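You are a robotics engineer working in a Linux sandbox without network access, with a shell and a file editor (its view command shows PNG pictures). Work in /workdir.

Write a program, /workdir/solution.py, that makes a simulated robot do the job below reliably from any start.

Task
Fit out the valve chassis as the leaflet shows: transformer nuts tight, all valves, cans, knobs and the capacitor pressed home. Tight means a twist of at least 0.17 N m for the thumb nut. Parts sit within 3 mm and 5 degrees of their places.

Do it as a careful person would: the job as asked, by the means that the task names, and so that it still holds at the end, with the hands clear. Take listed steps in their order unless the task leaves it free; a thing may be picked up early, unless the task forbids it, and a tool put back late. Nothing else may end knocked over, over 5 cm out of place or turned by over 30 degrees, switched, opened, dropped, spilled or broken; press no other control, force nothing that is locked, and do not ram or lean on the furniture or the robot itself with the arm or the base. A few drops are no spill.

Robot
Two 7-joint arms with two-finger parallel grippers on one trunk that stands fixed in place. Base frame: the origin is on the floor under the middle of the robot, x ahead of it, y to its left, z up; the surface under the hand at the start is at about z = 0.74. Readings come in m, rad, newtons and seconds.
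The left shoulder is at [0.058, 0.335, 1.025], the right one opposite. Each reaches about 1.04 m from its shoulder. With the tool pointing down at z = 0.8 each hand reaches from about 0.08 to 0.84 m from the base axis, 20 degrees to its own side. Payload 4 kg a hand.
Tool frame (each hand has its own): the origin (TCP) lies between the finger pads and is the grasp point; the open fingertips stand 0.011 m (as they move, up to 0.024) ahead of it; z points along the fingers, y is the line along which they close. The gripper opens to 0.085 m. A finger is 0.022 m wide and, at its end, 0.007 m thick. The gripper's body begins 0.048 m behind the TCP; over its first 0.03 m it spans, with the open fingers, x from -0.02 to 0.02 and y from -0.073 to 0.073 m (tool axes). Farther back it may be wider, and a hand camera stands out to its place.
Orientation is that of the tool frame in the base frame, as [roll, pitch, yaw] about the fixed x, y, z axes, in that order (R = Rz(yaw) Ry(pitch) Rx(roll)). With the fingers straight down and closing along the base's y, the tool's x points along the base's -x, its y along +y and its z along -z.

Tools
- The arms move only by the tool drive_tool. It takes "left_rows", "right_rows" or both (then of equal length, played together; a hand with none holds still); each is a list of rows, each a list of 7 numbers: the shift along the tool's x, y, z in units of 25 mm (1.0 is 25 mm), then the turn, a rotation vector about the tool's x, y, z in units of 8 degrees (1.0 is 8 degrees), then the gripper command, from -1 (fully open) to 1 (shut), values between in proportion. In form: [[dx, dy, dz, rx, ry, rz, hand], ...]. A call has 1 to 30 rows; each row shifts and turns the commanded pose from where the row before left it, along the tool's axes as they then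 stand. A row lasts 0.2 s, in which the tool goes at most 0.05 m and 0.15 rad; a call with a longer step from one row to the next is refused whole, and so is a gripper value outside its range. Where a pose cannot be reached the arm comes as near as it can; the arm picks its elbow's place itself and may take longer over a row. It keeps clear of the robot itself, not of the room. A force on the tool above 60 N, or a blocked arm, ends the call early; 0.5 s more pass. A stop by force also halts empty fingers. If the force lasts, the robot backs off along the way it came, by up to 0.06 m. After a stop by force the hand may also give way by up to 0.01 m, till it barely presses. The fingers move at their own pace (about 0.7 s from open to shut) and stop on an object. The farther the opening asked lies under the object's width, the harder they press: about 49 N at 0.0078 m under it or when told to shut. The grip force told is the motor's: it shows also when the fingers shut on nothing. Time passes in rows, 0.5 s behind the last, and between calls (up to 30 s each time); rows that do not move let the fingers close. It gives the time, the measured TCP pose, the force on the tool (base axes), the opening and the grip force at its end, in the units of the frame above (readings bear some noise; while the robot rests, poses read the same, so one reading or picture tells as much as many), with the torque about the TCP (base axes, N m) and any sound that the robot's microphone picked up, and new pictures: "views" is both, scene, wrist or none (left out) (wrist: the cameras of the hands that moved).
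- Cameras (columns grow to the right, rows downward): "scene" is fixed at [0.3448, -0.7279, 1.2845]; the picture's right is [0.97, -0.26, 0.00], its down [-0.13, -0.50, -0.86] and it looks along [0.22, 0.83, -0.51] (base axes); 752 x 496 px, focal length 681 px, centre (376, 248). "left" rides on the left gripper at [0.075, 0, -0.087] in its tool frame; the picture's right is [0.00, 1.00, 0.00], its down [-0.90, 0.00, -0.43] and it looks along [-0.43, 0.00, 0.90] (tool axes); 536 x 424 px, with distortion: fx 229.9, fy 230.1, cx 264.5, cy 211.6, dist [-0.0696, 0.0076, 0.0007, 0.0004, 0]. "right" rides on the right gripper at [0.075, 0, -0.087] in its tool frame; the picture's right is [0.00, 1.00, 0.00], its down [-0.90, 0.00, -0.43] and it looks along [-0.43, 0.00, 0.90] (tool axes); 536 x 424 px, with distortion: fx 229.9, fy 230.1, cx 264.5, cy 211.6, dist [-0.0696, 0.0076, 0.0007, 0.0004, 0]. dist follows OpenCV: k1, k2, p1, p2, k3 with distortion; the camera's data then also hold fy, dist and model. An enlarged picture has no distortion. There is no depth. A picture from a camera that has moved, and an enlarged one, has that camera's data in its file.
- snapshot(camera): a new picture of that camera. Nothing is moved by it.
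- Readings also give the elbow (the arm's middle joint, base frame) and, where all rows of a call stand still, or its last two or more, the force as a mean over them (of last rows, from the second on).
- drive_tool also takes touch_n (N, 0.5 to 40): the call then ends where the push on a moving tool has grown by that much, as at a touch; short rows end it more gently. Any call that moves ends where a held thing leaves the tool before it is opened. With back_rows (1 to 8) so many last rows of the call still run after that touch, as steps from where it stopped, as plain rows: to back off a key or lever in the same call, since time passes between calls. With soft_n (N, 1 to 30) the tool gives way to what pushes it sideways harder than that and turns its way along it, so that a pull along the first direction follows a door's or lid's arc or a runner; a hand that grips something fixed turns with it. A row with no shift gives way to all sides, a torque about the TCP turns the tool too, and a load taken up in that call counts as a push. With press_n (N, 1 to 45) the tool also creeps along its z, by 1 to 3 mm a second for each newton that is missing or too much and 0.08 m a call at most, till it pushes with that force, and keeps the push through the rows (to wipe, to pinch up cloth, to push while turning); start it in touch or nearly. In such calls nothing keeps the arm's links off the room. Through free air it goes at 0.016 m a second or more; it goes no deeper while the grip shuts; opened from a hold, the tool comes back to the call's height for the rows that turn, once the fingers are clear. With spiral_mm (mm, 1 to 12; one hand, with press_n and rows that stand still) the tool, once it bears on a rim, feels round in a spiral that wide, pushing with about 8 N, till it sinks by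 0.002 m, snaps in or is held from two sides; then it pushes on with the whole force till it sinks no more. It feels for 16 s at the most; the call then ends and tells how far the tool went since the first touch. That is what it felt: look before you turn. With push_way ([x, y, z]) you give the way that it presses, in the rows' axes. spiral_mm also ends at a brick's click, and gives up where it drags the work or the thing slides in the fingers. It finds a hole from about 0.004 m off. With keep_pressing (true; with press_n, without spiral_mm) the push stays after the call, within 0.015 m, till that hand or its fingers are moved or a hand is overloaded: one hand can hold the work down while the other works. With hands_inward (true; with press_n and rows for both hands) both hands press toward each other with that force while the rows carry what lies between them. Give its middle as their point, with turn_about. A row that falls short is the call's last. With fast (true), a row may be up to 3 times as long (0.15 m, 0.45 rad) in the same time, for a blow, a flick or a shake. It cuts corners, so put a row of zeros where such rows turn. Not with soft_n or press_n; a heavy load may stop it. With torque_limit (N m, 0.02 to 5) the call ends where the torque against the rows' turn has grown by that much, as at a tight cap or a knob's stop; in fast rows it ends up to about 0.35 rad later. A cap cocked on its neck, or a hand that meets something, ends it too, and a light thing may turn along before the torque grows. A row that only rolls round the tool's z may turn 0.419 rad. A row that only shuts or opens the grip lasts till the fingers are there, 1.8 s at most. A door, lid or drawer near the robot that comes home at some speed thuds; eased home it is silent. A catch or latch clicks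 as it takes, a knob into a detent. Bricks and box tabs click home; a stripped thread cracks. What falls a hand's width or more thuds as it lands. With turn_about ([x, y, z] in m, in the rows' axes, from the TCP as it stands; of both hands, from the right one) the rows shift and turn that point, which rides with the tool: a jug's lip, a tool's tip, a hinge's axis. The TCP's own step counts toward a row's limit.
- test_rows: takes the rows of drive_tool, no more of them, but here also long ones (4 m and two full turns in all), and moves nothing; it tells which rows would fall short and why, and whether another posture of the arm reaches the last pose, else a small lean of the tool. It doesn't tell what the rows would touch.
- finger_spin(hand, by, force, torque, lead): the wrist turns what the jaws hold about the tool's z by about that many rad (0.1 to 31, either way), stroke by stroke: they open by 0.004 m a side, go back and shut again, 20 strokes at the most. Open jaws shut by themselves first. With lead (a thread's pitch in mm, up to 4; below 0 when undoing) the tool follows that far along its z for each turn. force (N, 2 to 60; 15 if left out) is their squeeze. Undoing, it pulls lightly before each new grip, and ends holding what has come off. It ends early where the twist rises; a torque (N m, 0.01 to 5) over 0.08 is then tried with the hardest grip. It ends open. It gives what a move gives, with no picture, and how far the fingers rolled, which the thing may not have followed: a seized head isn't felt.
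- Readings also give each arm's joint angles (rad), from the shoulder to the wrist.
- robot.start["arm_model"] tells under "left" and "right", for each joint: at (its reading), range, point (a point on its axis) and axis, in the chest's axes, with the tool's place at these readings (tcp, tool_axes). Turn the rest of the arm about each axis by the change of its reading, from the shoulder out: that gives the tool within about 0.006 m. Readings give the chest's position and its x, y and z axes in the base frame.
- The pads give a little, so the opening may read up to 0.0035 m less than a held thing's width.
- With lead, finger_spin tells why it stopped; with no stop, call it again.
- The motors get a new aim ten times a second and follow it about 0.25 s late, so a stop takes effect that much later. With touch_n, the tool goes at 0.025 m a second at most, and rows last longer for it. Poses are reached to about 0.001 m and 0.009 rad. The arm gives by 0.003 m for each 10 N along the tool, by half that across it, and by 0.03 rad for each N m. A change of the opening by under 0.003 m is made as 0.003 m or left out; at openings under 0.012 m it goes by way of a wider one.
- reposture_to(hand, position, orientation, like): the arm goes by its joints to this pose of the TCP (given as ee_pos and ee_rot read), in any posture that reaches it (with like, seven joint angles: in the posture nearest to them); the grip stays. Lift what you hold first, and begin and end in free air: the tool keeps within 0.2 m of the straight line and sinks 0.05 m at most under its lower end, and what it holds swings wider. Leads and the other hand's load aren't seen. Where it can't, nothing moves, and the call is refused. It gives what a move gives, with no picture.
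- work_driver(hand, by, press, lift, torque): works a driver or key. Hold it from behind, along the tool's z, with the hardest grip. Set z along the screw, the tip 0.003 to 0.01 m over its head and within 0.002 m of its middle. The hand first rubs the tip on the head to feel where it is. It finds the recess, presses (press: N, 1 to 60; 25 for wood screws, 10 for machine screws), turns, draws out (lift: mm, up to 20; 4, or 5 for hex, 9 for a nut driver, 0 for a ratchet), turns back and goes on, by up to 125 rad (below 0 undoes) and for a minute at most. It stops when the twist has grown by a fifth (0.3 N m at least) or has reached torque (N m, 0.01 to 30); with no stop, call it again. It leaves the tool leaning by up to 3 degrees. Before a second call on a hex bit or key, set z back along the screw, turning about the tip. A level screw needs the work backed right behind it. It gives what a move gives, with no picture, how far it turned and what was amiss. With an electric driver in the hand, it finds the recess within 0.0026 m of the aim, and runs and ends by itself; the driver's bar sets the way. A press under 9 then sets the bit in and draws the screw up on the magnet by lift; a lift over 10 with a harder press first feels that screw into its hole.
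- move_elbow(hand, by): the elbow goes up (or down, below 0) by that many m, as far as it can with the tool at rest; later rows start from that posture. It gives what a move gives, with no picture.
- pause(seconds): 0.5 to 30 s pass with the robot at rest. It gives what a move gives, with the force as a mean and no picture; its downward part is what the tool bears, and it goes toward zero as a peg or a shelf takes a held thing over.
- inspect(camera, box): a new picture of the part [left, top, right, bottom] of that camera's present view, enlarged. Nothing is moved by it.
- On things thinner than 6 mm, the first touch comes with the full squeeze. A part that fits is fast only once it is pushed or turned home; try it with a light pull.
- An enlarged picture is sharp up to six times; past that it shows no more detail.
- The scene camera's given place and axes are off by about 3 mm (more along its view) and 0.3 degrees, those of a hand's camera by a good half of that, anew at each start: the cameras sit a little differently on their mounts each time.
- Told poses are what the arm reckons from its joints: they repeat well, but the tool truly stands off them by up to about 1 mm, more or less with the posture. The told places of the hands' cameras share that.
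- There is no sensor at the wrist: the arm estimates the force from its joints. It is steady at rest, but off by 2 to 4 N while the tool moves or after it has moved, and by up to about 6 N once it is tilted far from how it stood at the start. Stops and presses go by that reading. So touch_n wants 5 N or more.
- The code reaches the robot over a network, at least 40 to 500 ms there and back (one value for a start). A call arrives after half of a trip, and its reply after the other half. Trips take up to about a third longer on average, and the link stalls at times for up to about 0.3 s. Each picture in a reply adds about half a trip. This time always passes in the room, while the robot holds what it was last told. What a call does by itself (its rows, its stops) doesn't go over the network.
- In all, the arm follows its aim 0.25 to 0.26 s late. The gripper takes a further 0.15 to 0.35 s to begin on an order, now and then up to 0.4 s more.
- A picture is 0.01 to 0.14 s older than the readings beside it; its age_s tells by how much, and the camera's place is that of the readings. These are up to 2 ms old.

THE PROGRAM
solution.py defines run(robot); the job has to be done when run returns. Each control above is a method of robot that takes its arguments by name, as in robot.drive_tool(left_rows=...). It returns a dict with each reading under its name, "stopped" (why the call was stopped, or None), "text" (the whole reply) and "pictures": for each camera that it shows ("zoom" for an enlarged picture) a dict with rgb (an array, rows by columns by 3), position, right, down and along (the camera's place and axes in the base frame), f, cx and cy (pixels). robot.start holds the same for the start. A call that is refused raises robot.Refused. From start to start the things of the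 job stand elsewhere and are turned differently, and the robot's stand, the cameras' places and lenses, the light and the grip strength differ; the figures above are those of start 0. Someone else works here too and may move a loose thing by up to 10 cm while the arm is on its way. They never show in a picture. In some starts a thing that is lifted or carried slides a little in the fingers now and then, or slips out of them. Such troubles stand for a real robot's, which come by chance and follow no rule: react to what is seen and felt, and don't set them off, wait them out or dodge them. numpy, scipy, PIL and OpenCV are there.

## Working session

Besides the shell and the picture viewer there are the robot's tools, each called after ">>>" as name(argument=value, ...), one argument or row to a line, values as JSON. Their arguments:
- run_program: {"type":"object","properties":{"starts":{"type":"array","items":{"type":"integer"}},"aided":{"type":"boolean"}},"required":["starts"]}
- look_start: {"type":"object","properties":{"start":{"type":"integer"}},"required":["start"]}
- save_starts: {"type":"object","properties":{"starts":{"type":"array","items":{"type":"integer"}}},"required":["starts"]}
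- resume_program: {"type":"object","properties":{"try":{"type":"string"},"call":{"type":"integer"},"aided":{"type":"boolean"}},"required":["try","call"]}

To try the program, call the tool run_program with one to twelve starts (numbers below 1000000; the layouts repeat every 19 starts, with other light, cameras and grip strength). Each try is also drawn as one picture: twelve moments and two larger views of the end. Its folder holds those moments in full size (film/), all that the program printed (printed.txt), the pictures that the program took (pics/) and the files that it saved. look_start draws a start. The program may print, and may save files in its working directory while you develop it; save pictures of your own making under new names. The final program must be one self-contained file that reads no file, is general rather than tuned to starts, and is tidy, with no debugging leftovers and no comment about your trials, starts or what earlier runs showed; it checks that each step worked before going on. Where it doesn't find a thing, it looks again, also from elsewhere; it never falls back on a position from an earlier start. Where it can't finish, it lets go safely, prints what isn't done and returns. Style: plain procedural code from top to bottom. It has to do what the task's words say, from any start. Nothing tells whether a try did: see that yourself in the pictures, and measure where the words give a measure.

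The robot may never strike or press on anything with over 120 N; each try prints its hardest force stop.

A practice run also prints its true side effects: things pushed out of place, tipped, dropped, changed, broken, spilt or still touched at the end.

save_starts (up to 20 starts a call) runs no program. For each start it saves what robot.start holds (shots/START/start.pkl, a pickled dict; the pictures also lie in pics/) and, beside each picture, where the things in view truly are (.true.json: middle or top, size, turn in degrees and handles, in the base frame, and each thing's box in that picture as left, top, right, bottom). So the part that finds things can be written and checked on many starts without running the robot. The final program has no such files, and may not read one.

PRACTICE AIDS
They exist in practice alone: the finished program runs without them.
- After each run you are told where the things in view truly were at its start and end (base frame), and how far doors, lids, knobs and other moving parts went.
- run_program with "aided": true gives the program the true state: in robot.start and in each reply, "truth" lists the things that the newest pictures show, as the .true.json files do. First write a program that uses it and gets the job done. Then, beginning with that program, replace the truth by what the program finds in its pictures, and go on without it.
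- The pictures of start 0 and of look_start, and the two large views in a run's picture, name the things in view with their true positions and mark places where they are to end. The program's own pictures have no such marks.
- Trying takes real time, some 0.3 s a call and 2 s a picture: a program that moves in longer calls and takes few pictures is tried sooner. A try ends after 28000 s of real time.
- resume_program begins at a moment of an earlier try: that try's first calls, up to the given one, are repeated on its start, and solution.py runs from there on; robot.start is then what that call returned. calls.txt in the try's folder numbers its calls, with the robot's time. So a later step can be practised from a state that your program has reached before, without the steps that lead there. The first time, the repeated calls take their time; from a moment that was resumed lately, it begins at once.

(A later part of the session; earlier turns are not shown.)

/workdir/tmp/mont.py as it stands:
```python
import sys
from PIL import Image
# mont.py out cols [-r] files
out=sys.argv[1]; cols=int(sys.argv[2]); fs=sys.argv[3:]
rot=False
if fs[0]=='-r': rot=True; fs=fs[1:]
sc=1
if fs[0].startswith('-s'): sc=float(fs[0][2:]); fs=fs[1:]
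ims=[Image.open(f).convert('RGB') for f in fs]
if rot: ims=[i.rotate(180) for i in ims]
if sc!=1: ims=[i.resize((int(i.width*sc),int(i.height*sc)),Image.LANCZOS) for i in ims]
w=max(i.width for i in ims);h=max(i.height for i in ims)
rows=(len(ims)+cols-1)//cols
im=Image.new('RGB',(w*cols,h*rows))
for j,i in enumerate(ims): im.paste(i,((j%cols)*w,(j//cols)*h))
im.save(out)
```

>>> run_program(
  starts=[40,59,78,97],
)

```text
start 40: the program ran to its end; ended at 124 s after 59 calls; force stops 0; side effects: none; picture: runs/012_start40/film.png
truly, at the start (base frame, m): valve chassis middle [0.59, 0.1, 0.785], turned -90.0 degrees; mains transformer middle [0.681, 0.383, 0.758], turned -94.0 degrees; small valve middle [0.414, -0.037, 0.749], turned 122.0 degrees; small valve middle [0.717, 0.057, 0.749], turned 85.0 degrees; small valve middle [0.721, -0.113, 0.749], turned 119.0 degrees; tall valve middle [0.719, -0.041, 0.751], turned 75.0 degrees; tall valve middle [0.64, -0.393, 0.751], turned -79.0 degrees; tall valve middle [0.746, -0.206, 0.751], turned 93.0 degrees; large valve middle [0.404, 0.023, 0.755], turned 138.0 degrees; copper coil can middle [0.656, 0.458, 0.753], turned -173.0 degrees; copper coil can middle [0.458, 0.171, 0.753], turned 87.0 degrees; smoothing capacitor middle [0.734, 0.177, 0.755], turned 32.0 degrees; screening can middle [0.4, -0.341, 0.753], turned -150.0 degrees; screening can middle [0.825, -0.268, 0.753], turned 0.0 degrees; screening can middle [0.81, -0.137, 0.753], turned -41.0 degrees; control knob middle [0.547, 0.592, 0.749], turned -58.0 degrees
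truly, at the end (base frame, m): valve chassis middle [0.59, 0.1, 0.785], turned -90.0 degrees; mains transformer middle [0.681, 0.383, 0.758], turned -94.0 degrees; small valve middle [0.414, -0.037, 0.749], turned 122.0 degrees; small valve middle [0.717, 0.057, 0.749], turned 85.0 degrees; small valve middle [0.721, -0.113, 0.749], turned 119.0 degrees; tall valve middle [0.719, -0.041, 0.751], turned 75.0 degrees; tall valve middle [0.64, -0.393, 0.751], turned -79.0 degrees; tall valve middle [0.746, -0.206, 0.751], turned 93.0 degrees; large valve middle [0.642, 0.138, 0.832], turned 113.0 degrees; copper coil can middle [0.656, 0.458, 0.753], turned -173.0 degrees; copper coil can middle [0.588, 0.02, 0.816], turned -9.0 degrees; smoothing capacitor middle [0.734, 0.177, 0.755], turned 32.0 degrees; screening can middle [0.4, -0.341, 0.753], turned -150.0 degrees; screening can middle [0.825, -0.268, 0.753], turned 0.0 degrees; screening can middle [0.81, -0.137, 0.753], turned -41.0 degrees; control knob middle [0.547, 0.592, 0.749], turned -58.0 degrees
p right t 92.0 real 247 p [0.4213 0.0722 0.9496] F [-1.5, -2.0, 0.8] w 0.026 52.7  {'right_mean force': [-1.51, -1.34, 0.96]}
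grip left t 93.2 real 251 p [0.42   0.1087 0.9302] F [-1.5, 0.9, -0.9] w 0.046 0.1  {'left_mean force': [-1.08, 1.28, -1.01]}
gl left t 94.9 real 256 p [0.4198 0.156  0.9767] err [-0.2 -0.6  0.1] [-1.6  1.1 -0.9] F [-1.2, 0.0, 0.1] w 0.046 0.0  {}
park left t 98.0 real 265 p [0.4211 0.4005 1.0004] err [1.1 0.5 0.4] [ 0.6 -0.  -2. ] F [-0.3, -0.9, -0.8] w 0.046 0.1  {}
go right t 106.6 real 292 p [0.5892 0.02   0.9247] err [ 1.2 -0.   1.7] [ 4.  -0.6 -3.8] F [-1.3, 1.5, 0.7] w 0.0256 53.0  {}
gl right t 107.7 real 297 p [0.5894 0.0188 0.8572] err [ 1.4 -1.2  2.2] [ 4.  -1.6 -5.8] F [0.3, -0.7, 0.7] w 0.0256 52.8  {}
coil tip zero at 0.793
gl right t 109.2 real 301 p [0.5889 0.0193 0.8473] err [ 0.9 -0.7 28.3] [ 4.  -0.6 -5.8] F [-0.3, 0.5, 0.8] w 0.0256 53.1 row 5 (right hand): the force on the tool changed by as much as was asked; the commanded pose now lies on the row's line, as far along as the tool got {}
still right t 110.4 real 305 p [0.5888 0.0193 0.8472] F [-6.0, -4.3, 21.6] w 0.0256 52.6  {'right_mean force': [-4.29, -2.79, 14.71]}
still right t 112.0 real 310 p [0.5885 0.0199 0.8389] F [-8.2, -6.4, 23.9] w 0.0256 53.0  {'right_mean force': [-7.9, -6.0, 26.42], 'heard': 'snap'}
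grip right t 113.7 real 316 p [0.589  0.0191 0.839 ] F [-0.8, -0.6, 0.9] w 0.038 0.1  {'right_mean force': [-0.94, -0.72, 1.45]}
gl right t 114.6 real 317 p [0.5895 0.0196 0.8681] err [  1.   -0.3 -15.8] [ 2. -0.  0.] F [0.0, -1.1, -0.6] w 0.038 0.1  {}
grip right t 116.0 real 320 p [0.5895 0.0197 0.8681] F [-0.1, -1.1, -0.2] w 0.0 41.1  {'right_mean force': [0.06, -0.86, -0.11]}
gl right t 116.8 real 322 p [0.5894 0.0201 0.8675] err [ 1.4  0.1 -4.5] [ 7.  -6.6 -3.8] F [-1.9, -2.9, 13.9] w 0.0 42.9  {}
gl right t 118.0 real 326 p [0.5891 0.0198 0.8679] err [ 1.1 -0.2  3.9] [ 7.  -6.6 -3.8] F [-0.8, -0.9, 1.4] w 0.0 40.6 row 3 (right hand): the force on the tool changed by as much as was asked; the commanded pose now lies on the row's line, as far along as the tool got {}
still right t 120.2 real 334 p [0.5891 0.02   0.8672] F [-12.4, -10.1, 45.4] w 0.0 42.9  {'right_mean force': [-8.36, -7.27, 31.8]}
gl right t 121.1 real 337 p [0.5887 0.0202 0.8804] err [ -0.4   0.2 -31.8] [-4. 10.  1.] F [-0.6, 0.6, -1.3] w 0.0 40.9  {}
park right t 124.2 real 344 p [ 0.4231 -0.4005  0.9722] err [  3.1  -0.5 -27.8] [-1.6 14.   0. ] F [0.7, 0.3, -1.0] w 0.0 40.7  {}

start 59: the program ran to its end; ended at 123 s after 55 calls; force stops 0; side effects: none; picture: runs/012_start59/film.png
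truly, at the start (base frame, m): valve chassis middle [0.59, 0.1, 0.785], turned -90.0 degrees; mains transformer middle [0.681, 0.383, 0.758], turned -94.0 degrees; small valve middle [0.414, -0.037, 0.749], turned 122.0 degrees; small valve middle [0.717, 0.057, 0.749], turned 85.0 degrees; small valve middle [0.721, -0.113, 0.749], turned 119.0 degrees; tall valve middle [0.719, -0.041, 0.751], turned 75.0 degrees; tall valve middle [0.64, -0.393, 0.751], turned -79.0 degrees; tall valve middle [0.746, -0.206, 0.751], turned 93.0 degrees; large valve middle [0.404, 0.023, 0.755], turned 138.0 degrees; copper coil can middle [0.656, 0.458, 0.753], turned -173.0 degrees; copper coil can middle [0.458, 0.171, 0.753], turned 87.0 degrees; smoothing capacitor middle [0.734, 0.177, 0.755], turned 32.0 degrees; screening can middle [0.4, -0.341, 0.753], turned -150.0 degrees; screening can middle [0.825, -0.268, 0.753], turned 0.0 degrees; screening can middle [0.81, -0.137, 0.753], turned -41.0 degrees; control knob middle [0.547, 0.592, 0.749], turned -58.0 degrees
truly, at the end (base frame, m): valve chassis middle [0.59, 0.1, 0.785], turned -90.0 degrees; mains transformer middle [0.681, 0.383, 0.758], turned -94.0 degrees; small valve middle [0.588, 0.06, 0.813], turned 114.0 degrees; small valve middle [0.717, 0.057, 0.749], turned 85.0 degrees; small valve middle [0.721, -0.113, 0.749], turned 119.0 degrees; tall valve middle [0.719, -0.041, 0.751], turned 75.0 degrees; tall valve middle [0.64, -0.393, 0.751], turned -79.0 degrees; tall valve middle [0.746, -0.206, 0.751], turned 93.0 degrees; large valve middle [0.404, 0.023, 0.755], turned 138.0 degrees; copper coil can middle [0.656, 0.458, 0.753], turned -173.0 degrees; copper coil can middle [0.458, 0.171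, 0.753], turned 87.0 degrees; smoothing capacitor middle [0.734, 0.177, 0.755], turned 32.0 degrees; screening can middle [0.42, -0.127, 0.753], turned 178.0 degrees; screening can middle [0.825, -0.268, 0.753], turned 0.0 degrees; screening can middle [0.81, -0.137, 0.753], turned -41.0 degrees; control knob middle [0.458, 0.069, 0.753], turned -173.0 degrees
err [-0.1 -0.6  0.2] [-1.6  0.   0. ] F [0.3, 0.9, -1.6] w 0.0464 0.0  {}
go left t 86.8 real 211 p [0.59   0.0588 0.9037] err [  1.    0.3 -21.3] [-6.6 11.  -3. ] F [-0.4, 0.0, -0.3] w 0.0 44.8  {}
LOST
park left t 89.4 real 218 p [0.4218 0.4002 0.9784] err [  1.8   0.2 -21.6] [-3.6  5.   0. ] F [-0.1, -0.4, 0.9] w 0.04 0.1  {}
go left t 92.0 real 223 p [0.5481 0.5908 0.8275] err [  1.1  -1.2 -22.5] [-0.6  5.  -2. ] F [-1.8, 0.5, 1.4] w 0.04 0.0  {}
gl left t 93.9 real 228 p [0.5482 0.5913 0.7629] err [ 1.2 -0.7 -5.6] [-0.6  0.   0. ] F [-7.2, -1.2, 30.4] w 0.0392 6.3  {}
grip left t 96.0 real 234 p [0.5503 0.592  0.7638] F [-4.8, -0.7, 30.6] w 0.0256 53.4  {'left_mean force': [-5.88, -1.79, 30.58]}
gl left t 98.1 real 241 p [0.5488 0.5911 0.8772] err [  1.8  -0.9 -22.8] [-1.6  7.   0. ] F [-0.5, 1.1, 0.2] w 0.0256 52.8  {}
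go left t 101.7 real 252 p [0.5336 0.0808 0.8787] err [  0.6   0.8 -21.3] [-3.6  7.   0. ] F [-0.3, -1.2, -1.4] w 0.0256 53.3  {}
gl left t 102.7 real 256 p [0.5327 0.0804 0.8234] err [-0.3  0.4 -9.6] [-3.6  4.  -2. ] F [-5.5, 5.6, 25.5] w 0.0256 53.4  {}
gl left t 104.0 real 261 p [0.5327 0.0802 0.8228] err [-0.3  0.2 13.8] [-3.6  7.   0. ] F [-0.1, -0.1, 3.0] w 0.0252 52.7  row 3 (left hand): the force on the tool changed by as much as was asked; the commanded pose now lies on the row's line, as far along as the tool got {}
still left t 105.7 real 268 p [0.5331 0.0804 0.8227] F [-7.3, 5.0, 25.7] w 0.0252 52.5  {'left_mean force': [-5.64, 4.02, 20.52]}
still left t 107.3 real 274 p [0.5304 0.0799 0.8129] F [-9.5, 3.0, 21.7] w 0.0256 51.4  {'left_mean force': [-8.91, 5.09, 27.08]}
grip left t 109.3 real 280 p [0.5304 0.08   0.8119] F [1.0, 0.6, 1.1] w 0.0396 0.1  {'left_mean force': [0.91, 0.48, 1.11]}
gl left t 111.5 real 284 p [0.5355 0.08   0.9282] err [  2.5   0.  -11.8] [2. 3. 2.] F [2.1, -0.6, 0.4] w 0.0396 0.0  {}
park left t 113.7 real 289 p [0.4235 0.4008 0.9892] err [  3.5   0.8 -10.8] [-1.6  2.   2. ] F [-0.1, 0.3, -1.4] w 0.04 0.1  {}
look right t 122.3 real 306 p [ 0.4951 -0.0827  0.8065] err [ -1.9 -29.    8.1] [-333.9 -316.4  271.6] F [-1.8, 1.9, -1.3] w 0.0852 0.0 stopped in row 7 (right hand): the arm was blocked (upper arm on something outside); the commanded pose is now the measured one {'right hand out of reach, approached as far as the arm can': 'row 6 (row 6: joint 2, 7 at its end (1 is at the shoulder); short by 0.004 m and 0.052 rad)', 'the right upper arm leant on something, up to 25 N': '', 'stops so far': 1}

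start 78: the program ran to its end; ended at 252 s after 40 calls; force stops 0; side effects: none; picture: runs/012_start78/film.png
truly, at the start (base frame, m): valve chassis middle [0.59, 0.1, 0.785], turned -90.0 degrees; mains transformer middle [0.681, 0.383, 0.758], turned -94.0 degrees; small valve middle [0.414, -0.037, 0.749], turned 122.0 degrees; small valve middle [0.717, 0.057, 0.749], turned 85.0 degrees; small valve middle [0.721, -0.113, 0.749], turned 119.0 degrees; tall valve middle [0.719, -0.041, 0.751], turned 75.0 degrees; tall valve middle [0.64, -0.393, 0.751], turned -79.0 degrees; tall valve middle [0.746, -0.206, 0.751], turned 93.0 degrees; large valve middle [0.404, 0.023, 0.755], turned 138.0 degrees; copper coil can middle [0.656, 0.458, 0.753], turned -173.0 degrees; copper coil can middle [0.458, 0.171, 0.753], turned 87.0 degrees; smoothing capacitor middle [0.734, 0.177, 0.755], turned 32.0 degrees; screening can middle [0.4, -0.341, 0.753], turned -150.0 degrees; screening can middle [0.825, -0.268, 0.753], turned 0.0 degrees; screening can middle [0.81, -0.137, 0.753], turned -41.0 degrees; control knob middle [0.547, 0.592, 0.749], turned -58.0 degrees
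truly, at the end (base frame, m): valve chassis middle [0.59, 0.1, 0.785], turned -90.0 degrees; mains transformer middle [0.617, 0.208, 0.804], turned -91.0 degrees; small valve middle [0.414, -0.037, 0.749], turned 122.0 degrees; small valve middle [0.717, 0.057, 0.749], turned 85.0 degrees; small valve middle [0.721, -0.113, 0.749], turned 119.0 degrees; tall valve middle [0.719, -0.041, 0.751], turned 75.0 degrees; tall valve middle [0.64, -0.393, 0.751], turned -79.0 degrees; tall valve middle [0.746, -0.206, 0.751], turned 93.0 degrees; large valve middle [0.404, 0.023, 0.755], turned 138.0 degrees; copper coil can middle [0.656, 0.458, 0.753], turned -173.0 degrees; copper coil can middle [0.458, 0.171, 0.753], turned 87.0 degrees; smoothing capacitor middle [0.734, 0.177, 0.755], turned 32.0 degrees; screening can middle [0.4, -0.341, 0.753], turned -150.0 degrees; screening can middle [0.825, -0.268, 0.753], turned 0.0 degrees; screening can middle [0.81, -0.137, 0.753], turned -41.0 degrees; control knob middle [0.547, 0.592, 0.749], turned -58.0 degrees
, 0.7] w 0.0339 0.1  {'left_mean force': [-1.46, -0.94, 0.53]}
roll left t 57.4 real 127 p [0.5882 0.2103 0.8501] F [0.7, -0.7, 1.3] w 0.0339 0.1  {'left hand out of reach, approached as far as the arm can': 'row 4 (row 4: joint 7 at its end (1 is at the shoulder); short by 0.001 m and 0.14 rad)'}
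[0.829, 1.463, 1.89, 1.463, -1.499, 1.909, -3.06] [0.09, -0.06, -0.12]
grip left t 58.8 real 131 p [0.5898 0.2075 0.8509] F [2.8, -3.1, 1.5] w 0.0248 17.2  {'left_mean force': [2.6, -2.39, 0.94]}
roll left t 66.8 real 156 p [0.5897 0.2078 0.8481] F [0.6, -4.6, 4.4] w 0.0248 16.3  {}
[0.805, 1.018, 1.204, 1.464, -0.976, 1.323, 1.761] [0.04, -0.04, -0.1]
grip left t 68.4 real 160 p [0.5897 0.2078 0.848 ] F [-0.3, -0.6, 1.8] w 0.0336 0.1  {'left_mean force': [-0.28, -0.63, 1.8]}
roll left t 74.1 real 170 p [0.5883 0.21   0.8466] F [-2.3, -0.8, 1.2] w 0.0339 0.2  {}
[0.846, 1.433, 1.836, 1.471, -1.461, 1.85, -3.06] [-0.04, -0.26, -0.08]
grip left t 75.3 real 175 p [0.5895 0.2076 0.8476] F [3.2, -3.0, 2.2] w 0.0231 2.9  {'left_mean force': [1.28, -2.6, 1.65]}
roll left t 78.2 real 185 p [0.5849 0.2113 0.8447] F [-1.5, -0.3, -0.5] w 0.0231 1.2 stopped in row 4 (left hand): the torque grew by the amount asked; the commanded pose is now the measured one {}
[0.859, 1.347, 1.709, 1.478, -1.36, 1.737, -1.85] [-0.04, -0.02, -0.13]
grip left t 79.4 real 189 p [0.5847 0.2103 0.8438] F [-5.1, -2.4, -0.2] w 0.0339 0.0  {'left_mean force': [-4.08, -1.5, -0.42]}
roll left t 81.6 real 198 p [0.5856 0.2101 0.8466] F [-1.9, -2.2, 5.7] w 0.0339 0.9  {'left hand out of reach, approached as far as the arm can': 'row 4 (row 4: joint 7 at its end (1 is at the shoulder); short by 0.0 m and 0.314 rad)'}
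[0.843, 1.442, 1.848, 1.471, -1.466, 1.869, -3.068] [-0.07, -0.13, -0.2]
spin left t 156.0 real 471 p [0.5898 0.2082 0.8475] F [-1.3, 0.5, 1.2] w 0.0371 0.1  {'left_mean force': [-1.2, 0.51, 0.43], 'fingers rolled': 14.259, 'strokes': 8}
None
spin left t 227.2 real 869 p [0.5903 0.2082 0.8472] F [-0.9, 1.6, 1.0] w 0.0367 0.1  {'left_mean force': [-0.82, 1.64, 1.12], 'fingers rolled': 11.205, 'strokes': 8}
None
spin left t 250.9 real 988 p [0.5897 0.2085 0.8474] F [-0.4, -0.5, 1.5] w 0.0347 0.0 the twist at the wrist rose to the torque asked for {'left_mean force': [-0.24, -0.63, 1.54], 'fingers rolled': 1.239, 'strokes': 3}
the twist at the wrist rose to the torque asked for
gl left t 252.4 real 994 p [0.5903 0.2079 0.9407] err [ 0.3 -0.1  0.7] [0. 0. 0.] F [-1.4, 1.9, 1.2] w 0.0399 0.0  {}

start 97: the program ran to its end; ended at 150 s after 73 calls; force stops 0; side effects: none; picture: runs/012_start97/film.png
truly, at the start (base frame, m): valve chassis middle [0.59, 0.1, 0.785], turned -90.0 degrees; mains transformer middle [0.681, 0.383, 0.758], turned -94.0 degrees; small valve middle [0.414, -0.037, 0.749], turned 122.0 degrees; small valve middle [0.717, 0.057, 0.749], turned 85.0 degrees; small valve middle [0.721, -0.113, 0.749], turned 119.0 degrees; tall valve middle [0.719, -0.041, 0.751], turned 75.0 degrees; tall valve middle [0.64, -0.393, 0.751], turned -79.0 degrees; tall valve middle [0.746, -0.206, 0.751], turned 93.0 degrees; large valve middle [0.404, 0.023, 0.755], turned 138.0 degrees; copper coil can middle [0.656, 0.458, 0.753], turned -173.0 degrees; copper coil can middle [0.458, 0.171, 0.753], turned 87.0 degrees; smoothing capacitor middle [0.734, 0.177, 0.755], turned 32.0 degrees; screening can middle [0.4, -0.341, 0.753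], turned -150.0 degrees; screening can middle [0.825, -0.268, 0.753], turned 0.0 degrees; screening can middle [0.81, -0.137, 0.753], turned -41.0 degrees; control knob middle [0.547, 0.592, 0.749], turned -58.0 degrees
truly, at the end (base frame, m): valve chassis middle [0.59, 0.1, 0.785], turned -90.0 degrees; mains transformer middle [0.681, 0.383, 0.758], turned -94.0 degrees; small valve middle [0.62, 0.029, 0.795], turned -12.0 degrees; small valve middle [0.717, 0.057, 0.749], turned 85.0 degrees; small valve middle [0.721, -0.113, 0.749], turned 119.0 degrees; tall valve middle [0.719, -0.041, 0.751], turned 75.0 degrees; tall valve middle [0.64, -0.393, 0.751], turned -79.0 degrees; tall valve middle [0.746, -0.206, 0.751], turned 93.0 degrees; large valve middle [0.404, 0.023, 0.755], turned 138.0 degrees; copper coil can middle [0.656, 0.458, 0.753], turned -173.0 degrees; copper coil can middle [0.458, 0.171, 0.753], turned 87.0 degrees; smoothing capacitor middle [0.734, 0.177, 0.755], turned 32.0 degrees; screening can middle [0.564, 0.084, 0.799], turned 180.0 degrees; screening can middle [0.825, -0.268, 0.753], turned 0.0 degrees; screening can middle [0.81, -0.137, 0.753], turned -41.0 degrees; control knob middle [0.454, 0.075, 0.749], turned -115.0 degrees
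{}
park left t 111.0 real 311 p [0.424 0.401 0.983] err [  4.   1. -17.] [-1.6 14.  -2. ] F [-0.6, -0.3, -0.8] w 0.0 51.2  {}
go left t 113.5 real 316 p [0.5491 0.5926 0.831 ] err [  2.1   0.6 -19. ] [-1.6 14.  -2. ] F [-0.9, -0.8, -0.3] w 0.0399 0.1  {}
gl left t 114.7 real 318 p [0.5476 0.5924 0.7626] err [ 0.6  0.4 -5.9] [-3.6  3.  -2. ] F [-9.0, -2.8, 24.2] w 0.0407 5.3  {}
grip left t 116.2 real 322 p [0.5493 0.5942 0.7644] F [-6.8, -1.7, 24.7] w 0.0252 63.9  {'left_mean force': [-7.47, -2.2, 24.61]}
gl left t 118.4 real 328 p [0.5498 0.5923 0.8806] err [  2.8   0.3 -19.4] [-4.6 12.   0. ] F [-0.6, -0.2, 0.1] w 0.0252 63.8  {}
go left t 122.0 real 339 p [0.5341 0.0821 0.8828] err [  1.1   2.1 -17.2] [-6.6 14.   0. ] F [-0.9, -0.4, -0.3] w 0.0252 63.6  {}
gl left t 122.9 real 343 p [0.5369 0.0811 0.834 ] err [3.9 1.1 1. ] [-12.6  -9.    0.9] F [-7.9, 3.5, 31.9] w 0.0252 63.7  {}
gl left t 124.1 real 348 p [0.5349 0.0819 0.8342] err [ 1.9  1.9 25.2] [-10.6   2.    2. ] F [-2.0, 0.6, 3.1] w 0.0252 64.3  row 3 (left hand): the force on the tool changed by as much as was asked; the commanded pose now lies on the row's line, as far along as the tool got {}
still left t 132.6 real 385 p [0.5267 0.0794 0.8233] F [-1.3, 0.2, 1.8] w 0.0252 64.1 stopped in row 3 (left hand): it sank and bears again, or is held from two sides; the commanded pose is now the measured one {'left_mean force': [-3.63, 0.51, 9.68], 'the left tool went since the first touch': [-0.0075, -0.0022, -0.0105]}
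still left t 134.2 real 392 p [0.5232 0.0788 0.8106] F [-12.2, 3.4, 16.3] w 0.0256 63.5  {'left_mean force': [-9.41, 3.39, 18.49]}
grip left t 137.1 real 402 p [0.5227 0.078  0.8105] F [0.1, -0.1, 0.3] w 0.0397 0.0  {'left_mean force': [-0.24, -0.18, 0.84]}
gl left t 138.5 real 405 p [0.5362 0.0798 0.9337] err [ 3.2 -0.2 -6.3] [0. 0. 0.] F [0.0, 0.4, -1.4] w 0.0397 0.2  {}
park left t 141.4 real 411 p [0.4228 0.3993 0.9923] err [ 2.8 -0.7 -7.7] [-0.4 -5.   4. ] F [-0.1, -1.1, -0.3] w 0.0397 0.2  {}
look right t 149.8 real 428 p [ 0.4948 -0.0826  0.8073] err [ -2.2 -28.9   8.9] [-334.1 -307.1  276.4] F [-1.5, -0.1, 1.0] w 0.0853 0.1 stopped in row 7 (right hand): the arm was blocked (upper arm on something outside); the commanded pose is now the measured one {'right hand out of reach, approached as far as the arm can': 'row 6 (row 6: joint 2, 7 at its end (1 is at the shoulder); short by 0.004 m and 0.07 rad)', 'the right upper arm leant on something, up to 31 N': '', 'stops so far': 1}
```

```bash
cd /workdir/runs; for s in 78 97; do echo == $s; cat 012_start$s/printed.txt | grep -v ^park | cut -c1-330; done
```

```text
== 78
go left t 10.5 real 18 p [0.6812 0.3832 0.8598] err [ 0.2  0.2 -0.2] [-0.4  3.   1.8] F [0.6, 0.5, 1.3] w 0.0752 0.1  {}
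gl left t 11.7 real 21 p [0.681  0.3835 0.7706] err [0.  0.5 0.6] [-0.5  2.  -0.2] F [1.0, -2.8, 1.7] w 0.0752 0.1  {}
grip left t 13.6 real 25 p [0.6802 0.3831 0.7705] F [-1.1, -0.1, 1.6] w 0.0522 56.9  {'left_mean force': [0.59, -1.07, 1.43]}
gl left t 15.5 real 29 p [0.681  0.3835 0.8813] err [0.  0.5 1.3] [-1.4  3.1 -0.2] F [0.4, -0.4, -5.4] w 0.0522 56.3  {}
go left t 17.7 real 34 p [0.616  0.2086 0.8753] err [0.  0.6 0.3] [-1.6  7.   0. ] F [-0.1, -1.5, -4.1] w 0.0522 56.7  {}
gl left t 22.0 real 46 p [0.6157 0.2084 0.8162] err [-0.3  0.4  6.2] [0.6 2.  2. ] F [-0.2, -1.4, -2.9] w 0.0522 56.9 row 17 (left hand): the force on the tool changed by as much as was asked; the commanded pose now lies on the row's line, as far along as the tool got {}
grip left t 23.4 real 49 p [0.6158 0.2084 0.8163] F [-0.2, -0.6, 0.9] w 0.0703 0.0  {'left_mean force': [-0.38, -0.96, 0.28]}
gl left t 24.8 real 51 p [0.6158 0.2086 0.9402] err [-0.2  0.6  0.2] [-1.6 -2.  -0. ] F [-0.2, -0.9, 1.6] w 0.0703 0.1  {}
go left t 27.1 real 55 p [0.4242 0.2964 0.8501] err [ 0.4 -0.8  0.1] [-1.6 -2.  -0. ] F [-0.5, 0.0, 2.4] w 0.0403 0.0  {}
gl left t 28.3 real 57 p [0.4249 0.297  0.7678] err [ 1.1 -0.2 -0.7] [-1.6 -2.   2. ] F [-0.3, -0.6, 2.6] w 0.0403 0.2  {}
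grip left t 29.9 real 61 p [0.4248 0.2968 0.7685] F [0.7, 0.1, 2.3] w 0.0248 57.7  {'left_mean force': [0.49, 0.07, 2.31]}
gl left t 31.3 real 64 p [0.424  0.2967 0.9008] err [ 0.2 -0.5  0.8] [-1.6 -2.  -0. ] F [0.5, -0.7, -1.9] w 0.0248 57.8  {}
go left t 33.7 real 70 p [0.5898 0.2085 0.901 ] err [-0.2  0.5  1. ] [-1.6 -2.   2. ] F [0.1, -0.5, 0.0] w 0.0248 57.5  {}
gl left t 34.5 real 72 p [0.5901 0.208  0.8648] err [ 0.1 -0.   1.3] [-1.6 -3.   2. ] F [-1.0, 1.1, -0.9] w 0.0248 57.4  {}
gl left t 36.5 real 78 p [0.5907 0.2078 0.8547] err [ 0.7 -0.2 15.2] [-1.6 -2.  -0. ] F [-0.2, -0.5, 2.8] w 0.0248 57.6  row 7 (left hand): the force on the tool changed by as much as was asked; the commanded pose now lies on the row's line, as far along as the tool got {}
grip left t 37.7 real 81 p [0.5898 0.2083 0.8547] F [0.6, 0.4, 2.2] w 0.0343 0.0  {'left_mean force': [0.61, -0.06, 2.27]}
roll left t 40.1 real 85 p [0.5899 0.2072 0.855 ] F [-1.6, 0.7, 1.6] w 0.0343 0.1  {}
[0.789, 0.967, 1.126, 1.456, -0.89, 1.274, -1.78] [-0.28, -0.23, -0.05]
grip left t 41.6 real 89 p [0.5894 0.2077 0.855 ] F [0.4, 0.7, 1.1] w 0.0245 16.6  {'left_mean force': [0.14, 0.17, 1.23]}
roll left t 43.6 real 95 p [0.59   0.21   0.8528] F [-1.1, 0.2, 1.3] w 0.0241 7.4 stopped in row 3 (left hand): the held thing left the tool; the commanded pose is now the measured one {}
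[0.709, 0.887, 0.93, 1.45, -0.742, 1.178, -1.086] [0.17, -0.19, -0.2]
grip left t 45.2 real 99 p [0.5896 0.2089 0.853 ] F [-2.0, -0.4, -0.1] w 0.0336 0.0  {'left_mean force': [-0.96, 0.25, 0.51]}
roll left t 50.1 real 108 p [0.5887 0.21   0.8528] F [0.9, 1.4, 2.0] w 0.0336 0.1  {'left hand out of reach, approached as far as the arm can': 'row 7 (row 7: joint 7 at its end (1 is at the shoulder); short by 0.001 m and 0.384 rad)'}
[0.817, 1.515, 1.977, 1.461, -1.562, 1.983, -3.06] [-0.2, 0.1, -0.07]
grip left t 51.5 real 111 p [0.5898 0.2074 0.8533] F [4.7, -1.7, 1.5] w 0.0245 16.8  {'left_mean force': [2.97, -0.38, 1.93]}
roll left t 54.4 real 121 p [0.5878 0.2101 0.8504] F [-4.0, -1.4, 0.3] w 0.0245 5.3 stopped in row 5 (left hand): the held thing left the tool; the commanded pose is now the measured one {}
[0.84, 1.438, 1.855, 1.468, -1.471, 1.873, -1.655] [-0.1, -0.07, -0.16]
grip left t 55.2 real 123 p [0.589  0.2105 0.8505] F [-1.0, -0.8, 0.7] w 0.0339 0.1  {'left_mean force': [-1.46, -0.94, 0.53]}
roll left t 57.4 real 127 p [0.5882 0.2103 0.8501] F [0.7, -0.7, 1.3] w 0.0339 0.1  {'left hand out of reach, approached as far as the arm can': 'row 4 (row 4: joint 7 at its end (1 is at the shoulder); short by 0.001 m and 0.14 rad)'}
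[0.829, 1.463, 1.89, 1.463, -1.499, 1.909, -3.06] [0.09, -0.06, -0.12]
grip left t 58.8 real 131 p [0.5898 0.2075 0.8509] F [2.8, -3.1, 1.5] w 0.0248 17.2  {'left_mean force': [2.6, -2.39, 0.94]}
roll left t 66.8 real 156 p [0.5897 0.2078 0.8481] F [0.6, -4.6, 4.4] w 0.0248 16.3  {}
[0.805, 1.018, 1.204, 1.464, -0.976, 1.323, 1.761] [0.04, -0.04, -0.1]
grip left t 68.4 real 160 p [0.5897 0.2078 0.848 ] F [-0.3, -0.6, 1.8] w 0.0336 0.1  {'left_mean force': [-0.28, -0.63, 1.8]}
roll left t 74.1 real 170 p [0.5883 0.21   0.8466] F [-2.3, -0.8, 1.2] w 0.0339 0.2  {}
[0.846, 1.433, 1.836, 1.471, -1.461, 1.85, -3.06] [-0.04, -0.26, -0.08]
grip left t 75.3 real 175 p [0.5895 0.2076 0.8476] F [3.2, -3.0, 2.2] w 0.0231 2.9  {'left_mean force': [1.28, -2.6, 1.65]}
roll left t 78.2 real 185 p [0.5849 0.2113 0.8447] F [-1.5, -0.3, -0.5] w 0.0231 1.2 stopped in row 4 (left hand): the torque grew by the amount asked; the commanded pose is now the measured one {}
[0.859, 1.347, 1.709, 1.478, -1.36, 1.737, -1.85] [-0.04, -0.02, -0.13]
grip left t 79.4 real 189 p [0.5847 0.2103 0.8438] F [-5.1, -2.4, -0.2] w 0.0339 0.0  {'left_mean force': [-4.08, -1.5, -0.42]}
roll left t 81.6 real 198 p [0.5856 0.2101 0.8466] F [-1.9, -2.2, 5.7] w 0.0339 0.9  {'left hand out of reach, approached as far as the arm can': 'row 4 (row 4: joint 7 at its end (1 is at the shoulder); short by 0.0 m and 0.314 rad)'}
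[0.843, 1.442, 1.848, 1.471, -1.466, 1.869, -3.068] [-0.07, -0.13, -0.2]
spin left t 156.0 real 471 p [0.5898 0.2082 0.8475] F [-1.3, 0.5, 1.2] w 0.0371 0.1  {'left_mean force': [-1.2, 0.51, 0.43], 'fingers rolled': 14.259, 'strokes': 8}
None
spin left t 227.2 real 869 p [0.5903 0.2082 0.8472] F [-0.9, 1.6, 1.0] w 0.0367 0.1  {'left_mean force': [-0.82, 1.64, 1.12], 'fingers rolled': 11.205, 'strokes': 8}
None
spin left t 250.9 real 988 p [0.5897 0.2085 0.8474] F [-0.4, -0.5, 1.5] w 0.0347 0.0 the twist at the wrist rose to the torque asked for {'left_mean force': [-0.24, -0.63, 1.54], 'fingers rolled': 1.239, 'strokes': 3}
the twist at the wrist rose to the torque asked for
gl left t 252.4 real 994 p [0.5903 0.2079 0.9407] err [ 0.3 -0.1  0.7] [0. 0. 0.] F [-1.4, 1.9, 1.2] w 0.0399 0.0  {}
== 97
go right t 8.3 real 15 p [ 0.427  -0.0298  0.8449] err [-0.1 -1.  -0.6] [ 0.5  0.3 -1.5] F [-0.3, 0.2, 0.1] w 0.0332 0.0  {}
gl right t 10.0 real 17 p [ 0.4273 -0.029   0.7647] err [ 0.2 -0.2 -0.8] [ 0.5  0.3 -1.5] F [-0.5, 1.2, -0.6] w 0.0332 0.1  {}
grip right t 11.4 real 20 p [ 0.427  -0.0289  0.7646] F [0.0, 0.9, -0.3] w 0.0189 64.0  {'right_mean force': [-0.13, 0.92, -0.37]}
gl right t 12.7 real 24 p [ 0.4266 -0.0291  0.8851] err [-0.5 -0.3 -0.4] [0.5 0.3 3.5] F [-1.4, 0.7, -0.4] w 0.0189 63.5  {}
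go right t 16.6 real 33 p [ 0.4196 -0.1113  0.9307] err [-0.4  0.  -0.6] [3.6 1.1 2.9] F [-0.9, -0.6, -0.4] w 0.0189 63.6  {}
go left t 27.1 real 57 p [ 0.4198 -0.0358  0.9847] err [-0.2 -0.1  0.4] [-2.2  3.   8.6] F [-1.9, -0.4, -1.3] w 0.0328 0.1  {}
gl left t 28.2 real 61 p [ 0.4202 -0.0731  0.9482] err [ 0.2 -0.7  0.6] [-0.2  3.   5.6] F [-1.3, 0.0, -0.3] w 0.0328 0.1  {}
grip left t 29.5 real 64 p [ 0.4204 -0.0726  0.9485] F [-1.7, -0.5, 1.5] w 0.0181 63.6  {'left_mean force': [-1.78, -0.2, 0.38]}
grip right t 30.9 real 68 p [ 0.4197 -0.1112  0.9302] F [-2.3, -0.4, -0.2] w 0.0389 0.0  {'right_mean force': [-2.31, -0.43, -0.7]}
gl right t 31.8 real 70 p [ 0.4195 -0.1574  0.9759] err [-0.5 -0.8 -0.7] [-0.4 -2.5  2.3] F [-1.9, -0.4, -0.2] w 0.0389 0.0  {}
go left t 40.5 real 92 p [0.589  0.061  0.9193] err [1.  1.  0.3] [-3.6  4.  -2. ] F [-0.6, 0.2, -1.3] w 0.0181 63.6  {}
gl left t 41.5 real 96 p [0.5888 0.0605 0.8512] err [0.8 0.5 0.2] [-3.6  2.   0. ] F [-1.4, -0.3, 0.0] w 0.0181 63.4  {}
small tip zero at 0.789
gl left t 42.8 real 99 p [0.5873 0.0596 0.8465] err [-0.7 -0.4 31.5] [-3.6  3.   0. ] F [-1.0, -0.3, 0.1] w 0.0181 63.3  row 3 (left hand): the force on the tool changed by as much as was asked; the commanded pose now lies on the row's line, as far along as the tool got {}
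still left t 44.0 real 103 p [0.5875 0.0597 0.8386] F [-6.1, 1.7, 13.5] w 0.0181 63.4  {'left_mean force': [-5.05, 0.88, 10.38], 'heard': 'snap'}
still left t 45.5 real 108 p [0.5874 0.0597 0.8386] F [-13.5, 5.5, 33.3] w 0.0181 64.1  {'left_mean force': [-11.7, 4.64, 29.01]}
grip left t 47.6 real 114 p [0.5875 0.0597 0.8386] F [-0.2, -0.2, 0.5] w 0.0304 0.0  {'left_mean force': [-0.38, -0.25, 0.55]}
gl left t 48.6 real 116 p [0.588  0.0606 0.862 ] err [  0.6   0.9 -21.6] [ 2.  4. -0.] F [-0.9, 0.0, -0.7] w 0.0304 0.1  {}
grip left t 49.8 real 118 p [0.588  0.0605 0.8626] F [-0.8, 0.1, -0.7] w 0.0 51.1  {'left_mean force': [-0.85, 0.05, -0.7]}
gl left t 50.5 real 120 p [0.5913 0.0585 0.8619] err [ 3.3 -1.5 -5.1] [ -3.6 -12.   -0. ] F [-3.9, 1.1, 20.9] w 0.0 54.0  {}
gl left t 51.9 real 125 p [0.5921 0.0577 0.863 ] err [ 4.1 -2.3  4. ] [ -5.6 -16.   -0. ] F [-1.8, -0.1, 2.4] w 0.0 51.5  row 4 (left hand): the force on the tool changed by as much as was asked; the commanded pose now lies on the row's line, as far along as the tool got {}
still left t 54.1 real 133 p [0.6003 0.0514 0.8621] F [-2.5, 0.1, 44.1] w 0.0 53.3  {'left_mean force': [-3.49, 1.27, 30.81]}
gl left t 55.0 real 135 p [0.5941 0.0565 0.8732] err [ -6.2   5.1 -33.9] [17.  31.   0.5] F [-1.1, -0.4, -0.9] w 0.0 51.5  {}
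go right t 61.9 real 148 p [ 0.3857 -0.349   0.8452] err [-0.9 -0.2 -0.3] [ 1.6  4.4 -7. ] F [-0.1, -0.1, -0.5] w 0.0389 0.0  {}
gl right t 62.9 real 150 p [ 0.3866 -0.3488  0.7654] err [ 0.  -0.  -0.1] [ 1.6  4.4 -3. ] F [-0.1, -0.9, -0.2] w 0.0389 0.0  {}
grip right t 64.3 real 154 p [ 0.3863 -0.3488  0.7655] F [-0.5, -0.9, -0.1] w 0.0244 63.7  {'right_mean force': [-0.36, -0.9, -0.15]}
gl right t 65.4 real 157 p [ 0.3862 -0.3494  0.8857] err [-0.4 -0.6  0.2] [ 3.4  5.4 -3. ] F [0.0, 0.4, -0.7] w 0.0244 63.3  {}
go right t 68.1 real 164 p [ 0.4198 -0.1089  0.9292] err [-0.2 -0.1  0.4] [0.6 4.7 1.5] F [-2.1, -0.6, 1.2] w 0.0244 63.7  {}
go left t 73.8 real 180 p [ 0.4162 -0.029   0.9574] err [ -3.8   3.8 -29.8] [18.8 31.   1.3] F [-1.3, -0.1, -1.7] w 0.0399 0.0  {}
gl left t 74.8 real 184 p [ 0.4181 -0.0628  0.9253] err [ -1.9   8.2 -23.7] [ 8.8 24.   3.5] F [-1.2, 5.0, 7.1] w 0.0433 2.7  {}
grip left t 80.4 real 206 p [ 0.417  -0.0643  0.9227] F [-1.3, 3.7, 6.1] w 0.0357 35.0  {'left_mean force': [-1.25, 3.69, 6.26]}
grip right t 82.8 real 216 p [ 0.4193 -0.1121  0.9246] F [-1.9, -0.8, 0.7] w 0.0464 0.1  {'right_mean force': [-2.05, -1.44, 0.66]}
gl right t 83.8 real 219 p [ 0.42   -0.1572  0.9767] err [ 0.  -0.6  0.1] [-1.4  2.5 -2.7] F [-2.2, 0.3, -0.4] w 0.0464 0.1  {}
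go left t 92.6 real 251 p [0.5828 0.0656 0.8914] err [ -5.2   5.6 -33.6] [15.6 37.  -0.3] F [-0.7, 0.3, 1.5] w 0.0359 31.0  {}
gl left t 93.7 real 256 p [0.5812 0.0662 0.8474] err [ -6.8   6.2 -28.6] [13.5 32.   2.8] F [-2.6, 2.2, 8.3] w 0.0357 30.6  {}
scr tip zero at 0.7949999999999999
gl left t 94.8 real 261 p [0.581  0.0662 0.8475] err [-7.   6.2  7.5] [13.5 30.   3.8] F [-1.6, 1.1, 1.1] w 0.0357 30.1  row 3 (left hand): the force on the tool changed by as much as was asked; the commanded pose now lies on the row's line, as far along as the tool got {}
still left t 96.0 real 266 p [0.5826 0.0655 0.8472] F [-5.6, 3.5, 21.7] w 0.0357 30.4  {'left_mean force': [-4.29, 2.74, 14.97]}
still left t 97.6 real 273 p [0.5846 0.0656 0.8467] F [-5.8, 4.4, 32.2] w 0.0357 30.6  {'left_mean force': [-7.17, 4.73, 30.94]}
grip left t 99.9 real 283 p [0.5854 0.0673 0.8497] F [-1.7, 2.2, 2.3] w 0.05 0.0  {'left_mean force': [-1.58, 1.29, 2.0]}
gl left t 100.9 real 287 p [0.5804 0.0656 0.8691] err [ -4.2   0.  -22.6] [ 9.  24.  -1.2] F [-0.7, 0.4, -0.4] w 0.0483 0.1  {'heard': 'pop'}
grip left t 102.4 real 290 p [0.581  0.066  0.8694] F [-0.7, 0.4, -0.1] w 0.0 50.9  {'left_mean force': [-0.73, 0.36, -0.03]}
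gl left t 103.2 real 292 p [0.5849 0.0605 0.8558] err [ -3.1   0.5 -22.7] [13.6 26.   0.8] F [0.0, -0.2, 0.4] w 0.0 51.2  {}
gl left t 104.8 real 296 p [0.5843 0.0607 0.8474] err [ -3.7   0.7 -23.1] [13.6 26.   0.8] F [-0.7, 1.1, -0.1] w 0.0 51.3  {}
still left t 107.0 real 302 p [0.5831 0.0609 0.8184] F [-9.9, 5.7, 29.2] w 0.0 53.5  {'left_mean force': [-3.87, 2.28, 10.0]}
gl left t 107.9 real 305 p [0.5836 0.0611 0.8444] err [  0.5   0.2 -19. ] [-5.  11.   0.1] F [-0.5, 1.1, 0.2] w 0.0 51.0  {}
go left t 113.5 real 316 p [0.5491 0.5926 0.831 ] err [  2.1   0.6 -19. ] [-1.6 14.  -2. ] F [-0.9, -0.8, -0.3] w 0.0399 0.1  {}
gl left t 114.7 real 318 p [0.5476 0.5924 0.7626] err [ 0.6  0.4 -5.9] [-3.6  3.  -2. ] F [-9.0, -2.8, 24.2] w 0.0407 5.3  {}
grip left t 116.2 real 322 p [0.5493 0.5942 0.7644] F [-6.8, -1.7, 24.7] w 0.0252 63.9  {'left_mean force': [-7.47, -2.2, 24.61]}
gl left t 118.4 real 328 p [0.5498 0.5923 0.8806] err [  2.8   0.3 -19.4] [-4.6 12.   0. ] F [-0.6, -0.2, 0.1] w 0.0252 63.8  {}
go left t 122.0 real 339 p [0.5341 0.0821 0.8828] err [  1.1   2.1 -17.2] [-6.6 14.   0. ] F [-0.9, -0.4, -0.3] w 0.0252 63.6  {}
gl left t 122.9 real 343 p [0.5369 0.0811 0.834 ] err [3.9 1.1 1. ] [-12.6  -9.    0.9] F [-7.9, 3.5, 31.9] w 0.0252 63.7  {}
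gl left t 124.1 real 348 p [0.5349 0.0819 0.8342] err [ 1.9  1.9 25.2] [-10.6   2.    2. ] F [-2.0, 0.6, 3.1] w 0.0252 64.3  row 3 (left hand): the force on the tool changed by as much as was asked; the commanded pose now lies on the row's line, as far along as the tool got {}
still left t 132.6 real 385 p [0.5267 0.0794 0.8233] F [-1.3, 0.2, 1.8] w 0.0252 64.1 stopped in row 3 (left hand): it sank and bears again, or is held from two sides; the commanded pose is now the measured one {'left_mean force': [-3.63, 0.51, 9.68], 'the left tool went since the first touch': [-0.0075, -0.0022, -0.0105]}
still left t 134.2 real 392 p [0.5232 0.0788 0.8106] F [-12.2, 3.4, 16.3] w 0.0256 63.5  {'left_mean force': [-9.41, 3.39, 18.49]}
grip left t 137.1 real 402 p [0.5227 0.078  0.8105] F [0.1, -0.1, 0.3] w 0.0397 0.0  {'left_mean force': [-0.24, -0.18, 0.84]}
gl left t 138.5 real 405 p [0.5362 0.0798 0.9337] err [ 3.2 -0.2 -6.3] [0. 0. 0.] F [0.0, 0.4, -1.4] w 0.0397 0.2  {}
look right t 149.8 real 428 p [ 0.4948 -0.0826  0.8073] err [ -2.2 -28.9   8.9] [-334.1 -307.1  276.4] F [-1.5, -0.1, 1.0] w 0.0853 0.1 stopped in row 7 (right hand): the arm was blocked (upper arm on something outside); the commanded pose is now the measured one {'right hand out of reach, approached as far as the arm can': 'row
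```

```bash
cd /workdir/runs; for s in 40 59; do echo == $s; grep -A7 'tip zero' 012_start$s/printed.txt | cut -c1-100,130-400 | sed 's/the commanded pose.*got//; s/the force on the tool changed by as much as was asked/TOUCH/' | head -10; done; grep -h 'still' 012_start40/printed.txt | sed -n 3p | cut -c1-250; python3 ../tmp/mont.py ../tmp/m.png 4 -s.75 012_start40/{large,coil}_{giver,taker,held,in}.png 012_start97/{small,scr}_{giver,taker}.png
```

```text
== 40
large tip zero at 0.825
gl left t 43.2 real 102 p [0.6413 0.1378 0.879 ] err [-0.7 -0.2 28. ] [-1.6  2.   4. ] F [-0.3, 1.3,eft hand): TOUCH;  {}
still left t 60.3 real 155 p [0.6398 0.1368 0.8772] F [-0.4, 0.4, 6.8] w 0.0288 52.9  {'left_mean fohe left tool went since the first touch': [-0.0015, -0.001, -0.0019]}
still left t 61.9 real 160 p [0.6416 0.1379 0.8724] F [-6.8, 4.4, 32.5] w 0.0288 53.0  {'left_mean fheard': 'snap'}
grip left t 64.0 real 166 p [0.6416 0.1379 0.8723] F [0.4, 0.6, -0.4] w 0.0407 0.1  {'left_mean forc
gl left t 65.0 real 168 p [0.64   0.1371 0.8952] err [ -1.6  -0.8 -22.2] [ 7.2 17.   0. ] F [-0.2, 0
grip left t 66.3 real 171 p [0.6412 0.1373 0.8996] F [0.1, 1.5, 5.3] w 0.0 43.1  {'left_mean force':
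gl left t 67.1 real 174 p [0.6423 0.1374 0.8999] err [ 0.3 -0.6 -5.1] [ 1.6 -2.   3. ] F [-3.2, 2.0,
--
coil tip zero at 0.793
== 59
small tip zero at 0.789
gl left t 42.8 real 98 p [0.5903 0.0563 0.8429] err [ 1.3 -1.2 27.9] [-1.6  0.  -2. ] F [0.0, 0.8, -ft hand): TOUCH;  {}
still left t 48.4 real 115 p [0.5891 0.0604 0.8358] F [0.1, 0.2, 1.0] w 0.0184 56.0 stopped in row 3rs again, or is held from two sides; the commanded pose is now the measured one {'left_mean force': [0.12, 1.32, 9.09], 'the left tool went since the first touch': [-0.0011, 0.0041, -0.0071], 'heard': 'snap'}
still left t 50.0 real 121 p [0.5891 0.0603 0.8358] F [-10.6, 7.2, 33.3] w 0.0184 55.3  {'left_mean 
grip left t 52.3 real 128 p [0.5892 0.0604 0.8357] F [-0.3, 1.0, 1.2] w 0.0308 0.0  {'left_mean forc
gl left t 53.3 real 129 p [0.5897 0.0598 0.8593] err [  0.6  -0.5 -21.5] [-0.  4. -0.] F [0.2, 0.1, 
park left t 56.5 real 134 p [0.4219 0.3997 0.9806] err [  1.9  -0.3 -19.4] [ 1.6  3.  -2. ] F [0.6, 
go right t 60.9 real 142 p [ 0.3866 -0.3484  0.8465] err [0.  0.4 1. ] [ 4.1  0.  -9. ] F [-0.2, 1.3
still left t 70.7 real 188 p [0.645  0.1357 0.8997] F [-6.4, 3.8, 43.6] w 0.0 42.5  {'left_mean force': [-5.42, 3.79, 30.16]}
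```

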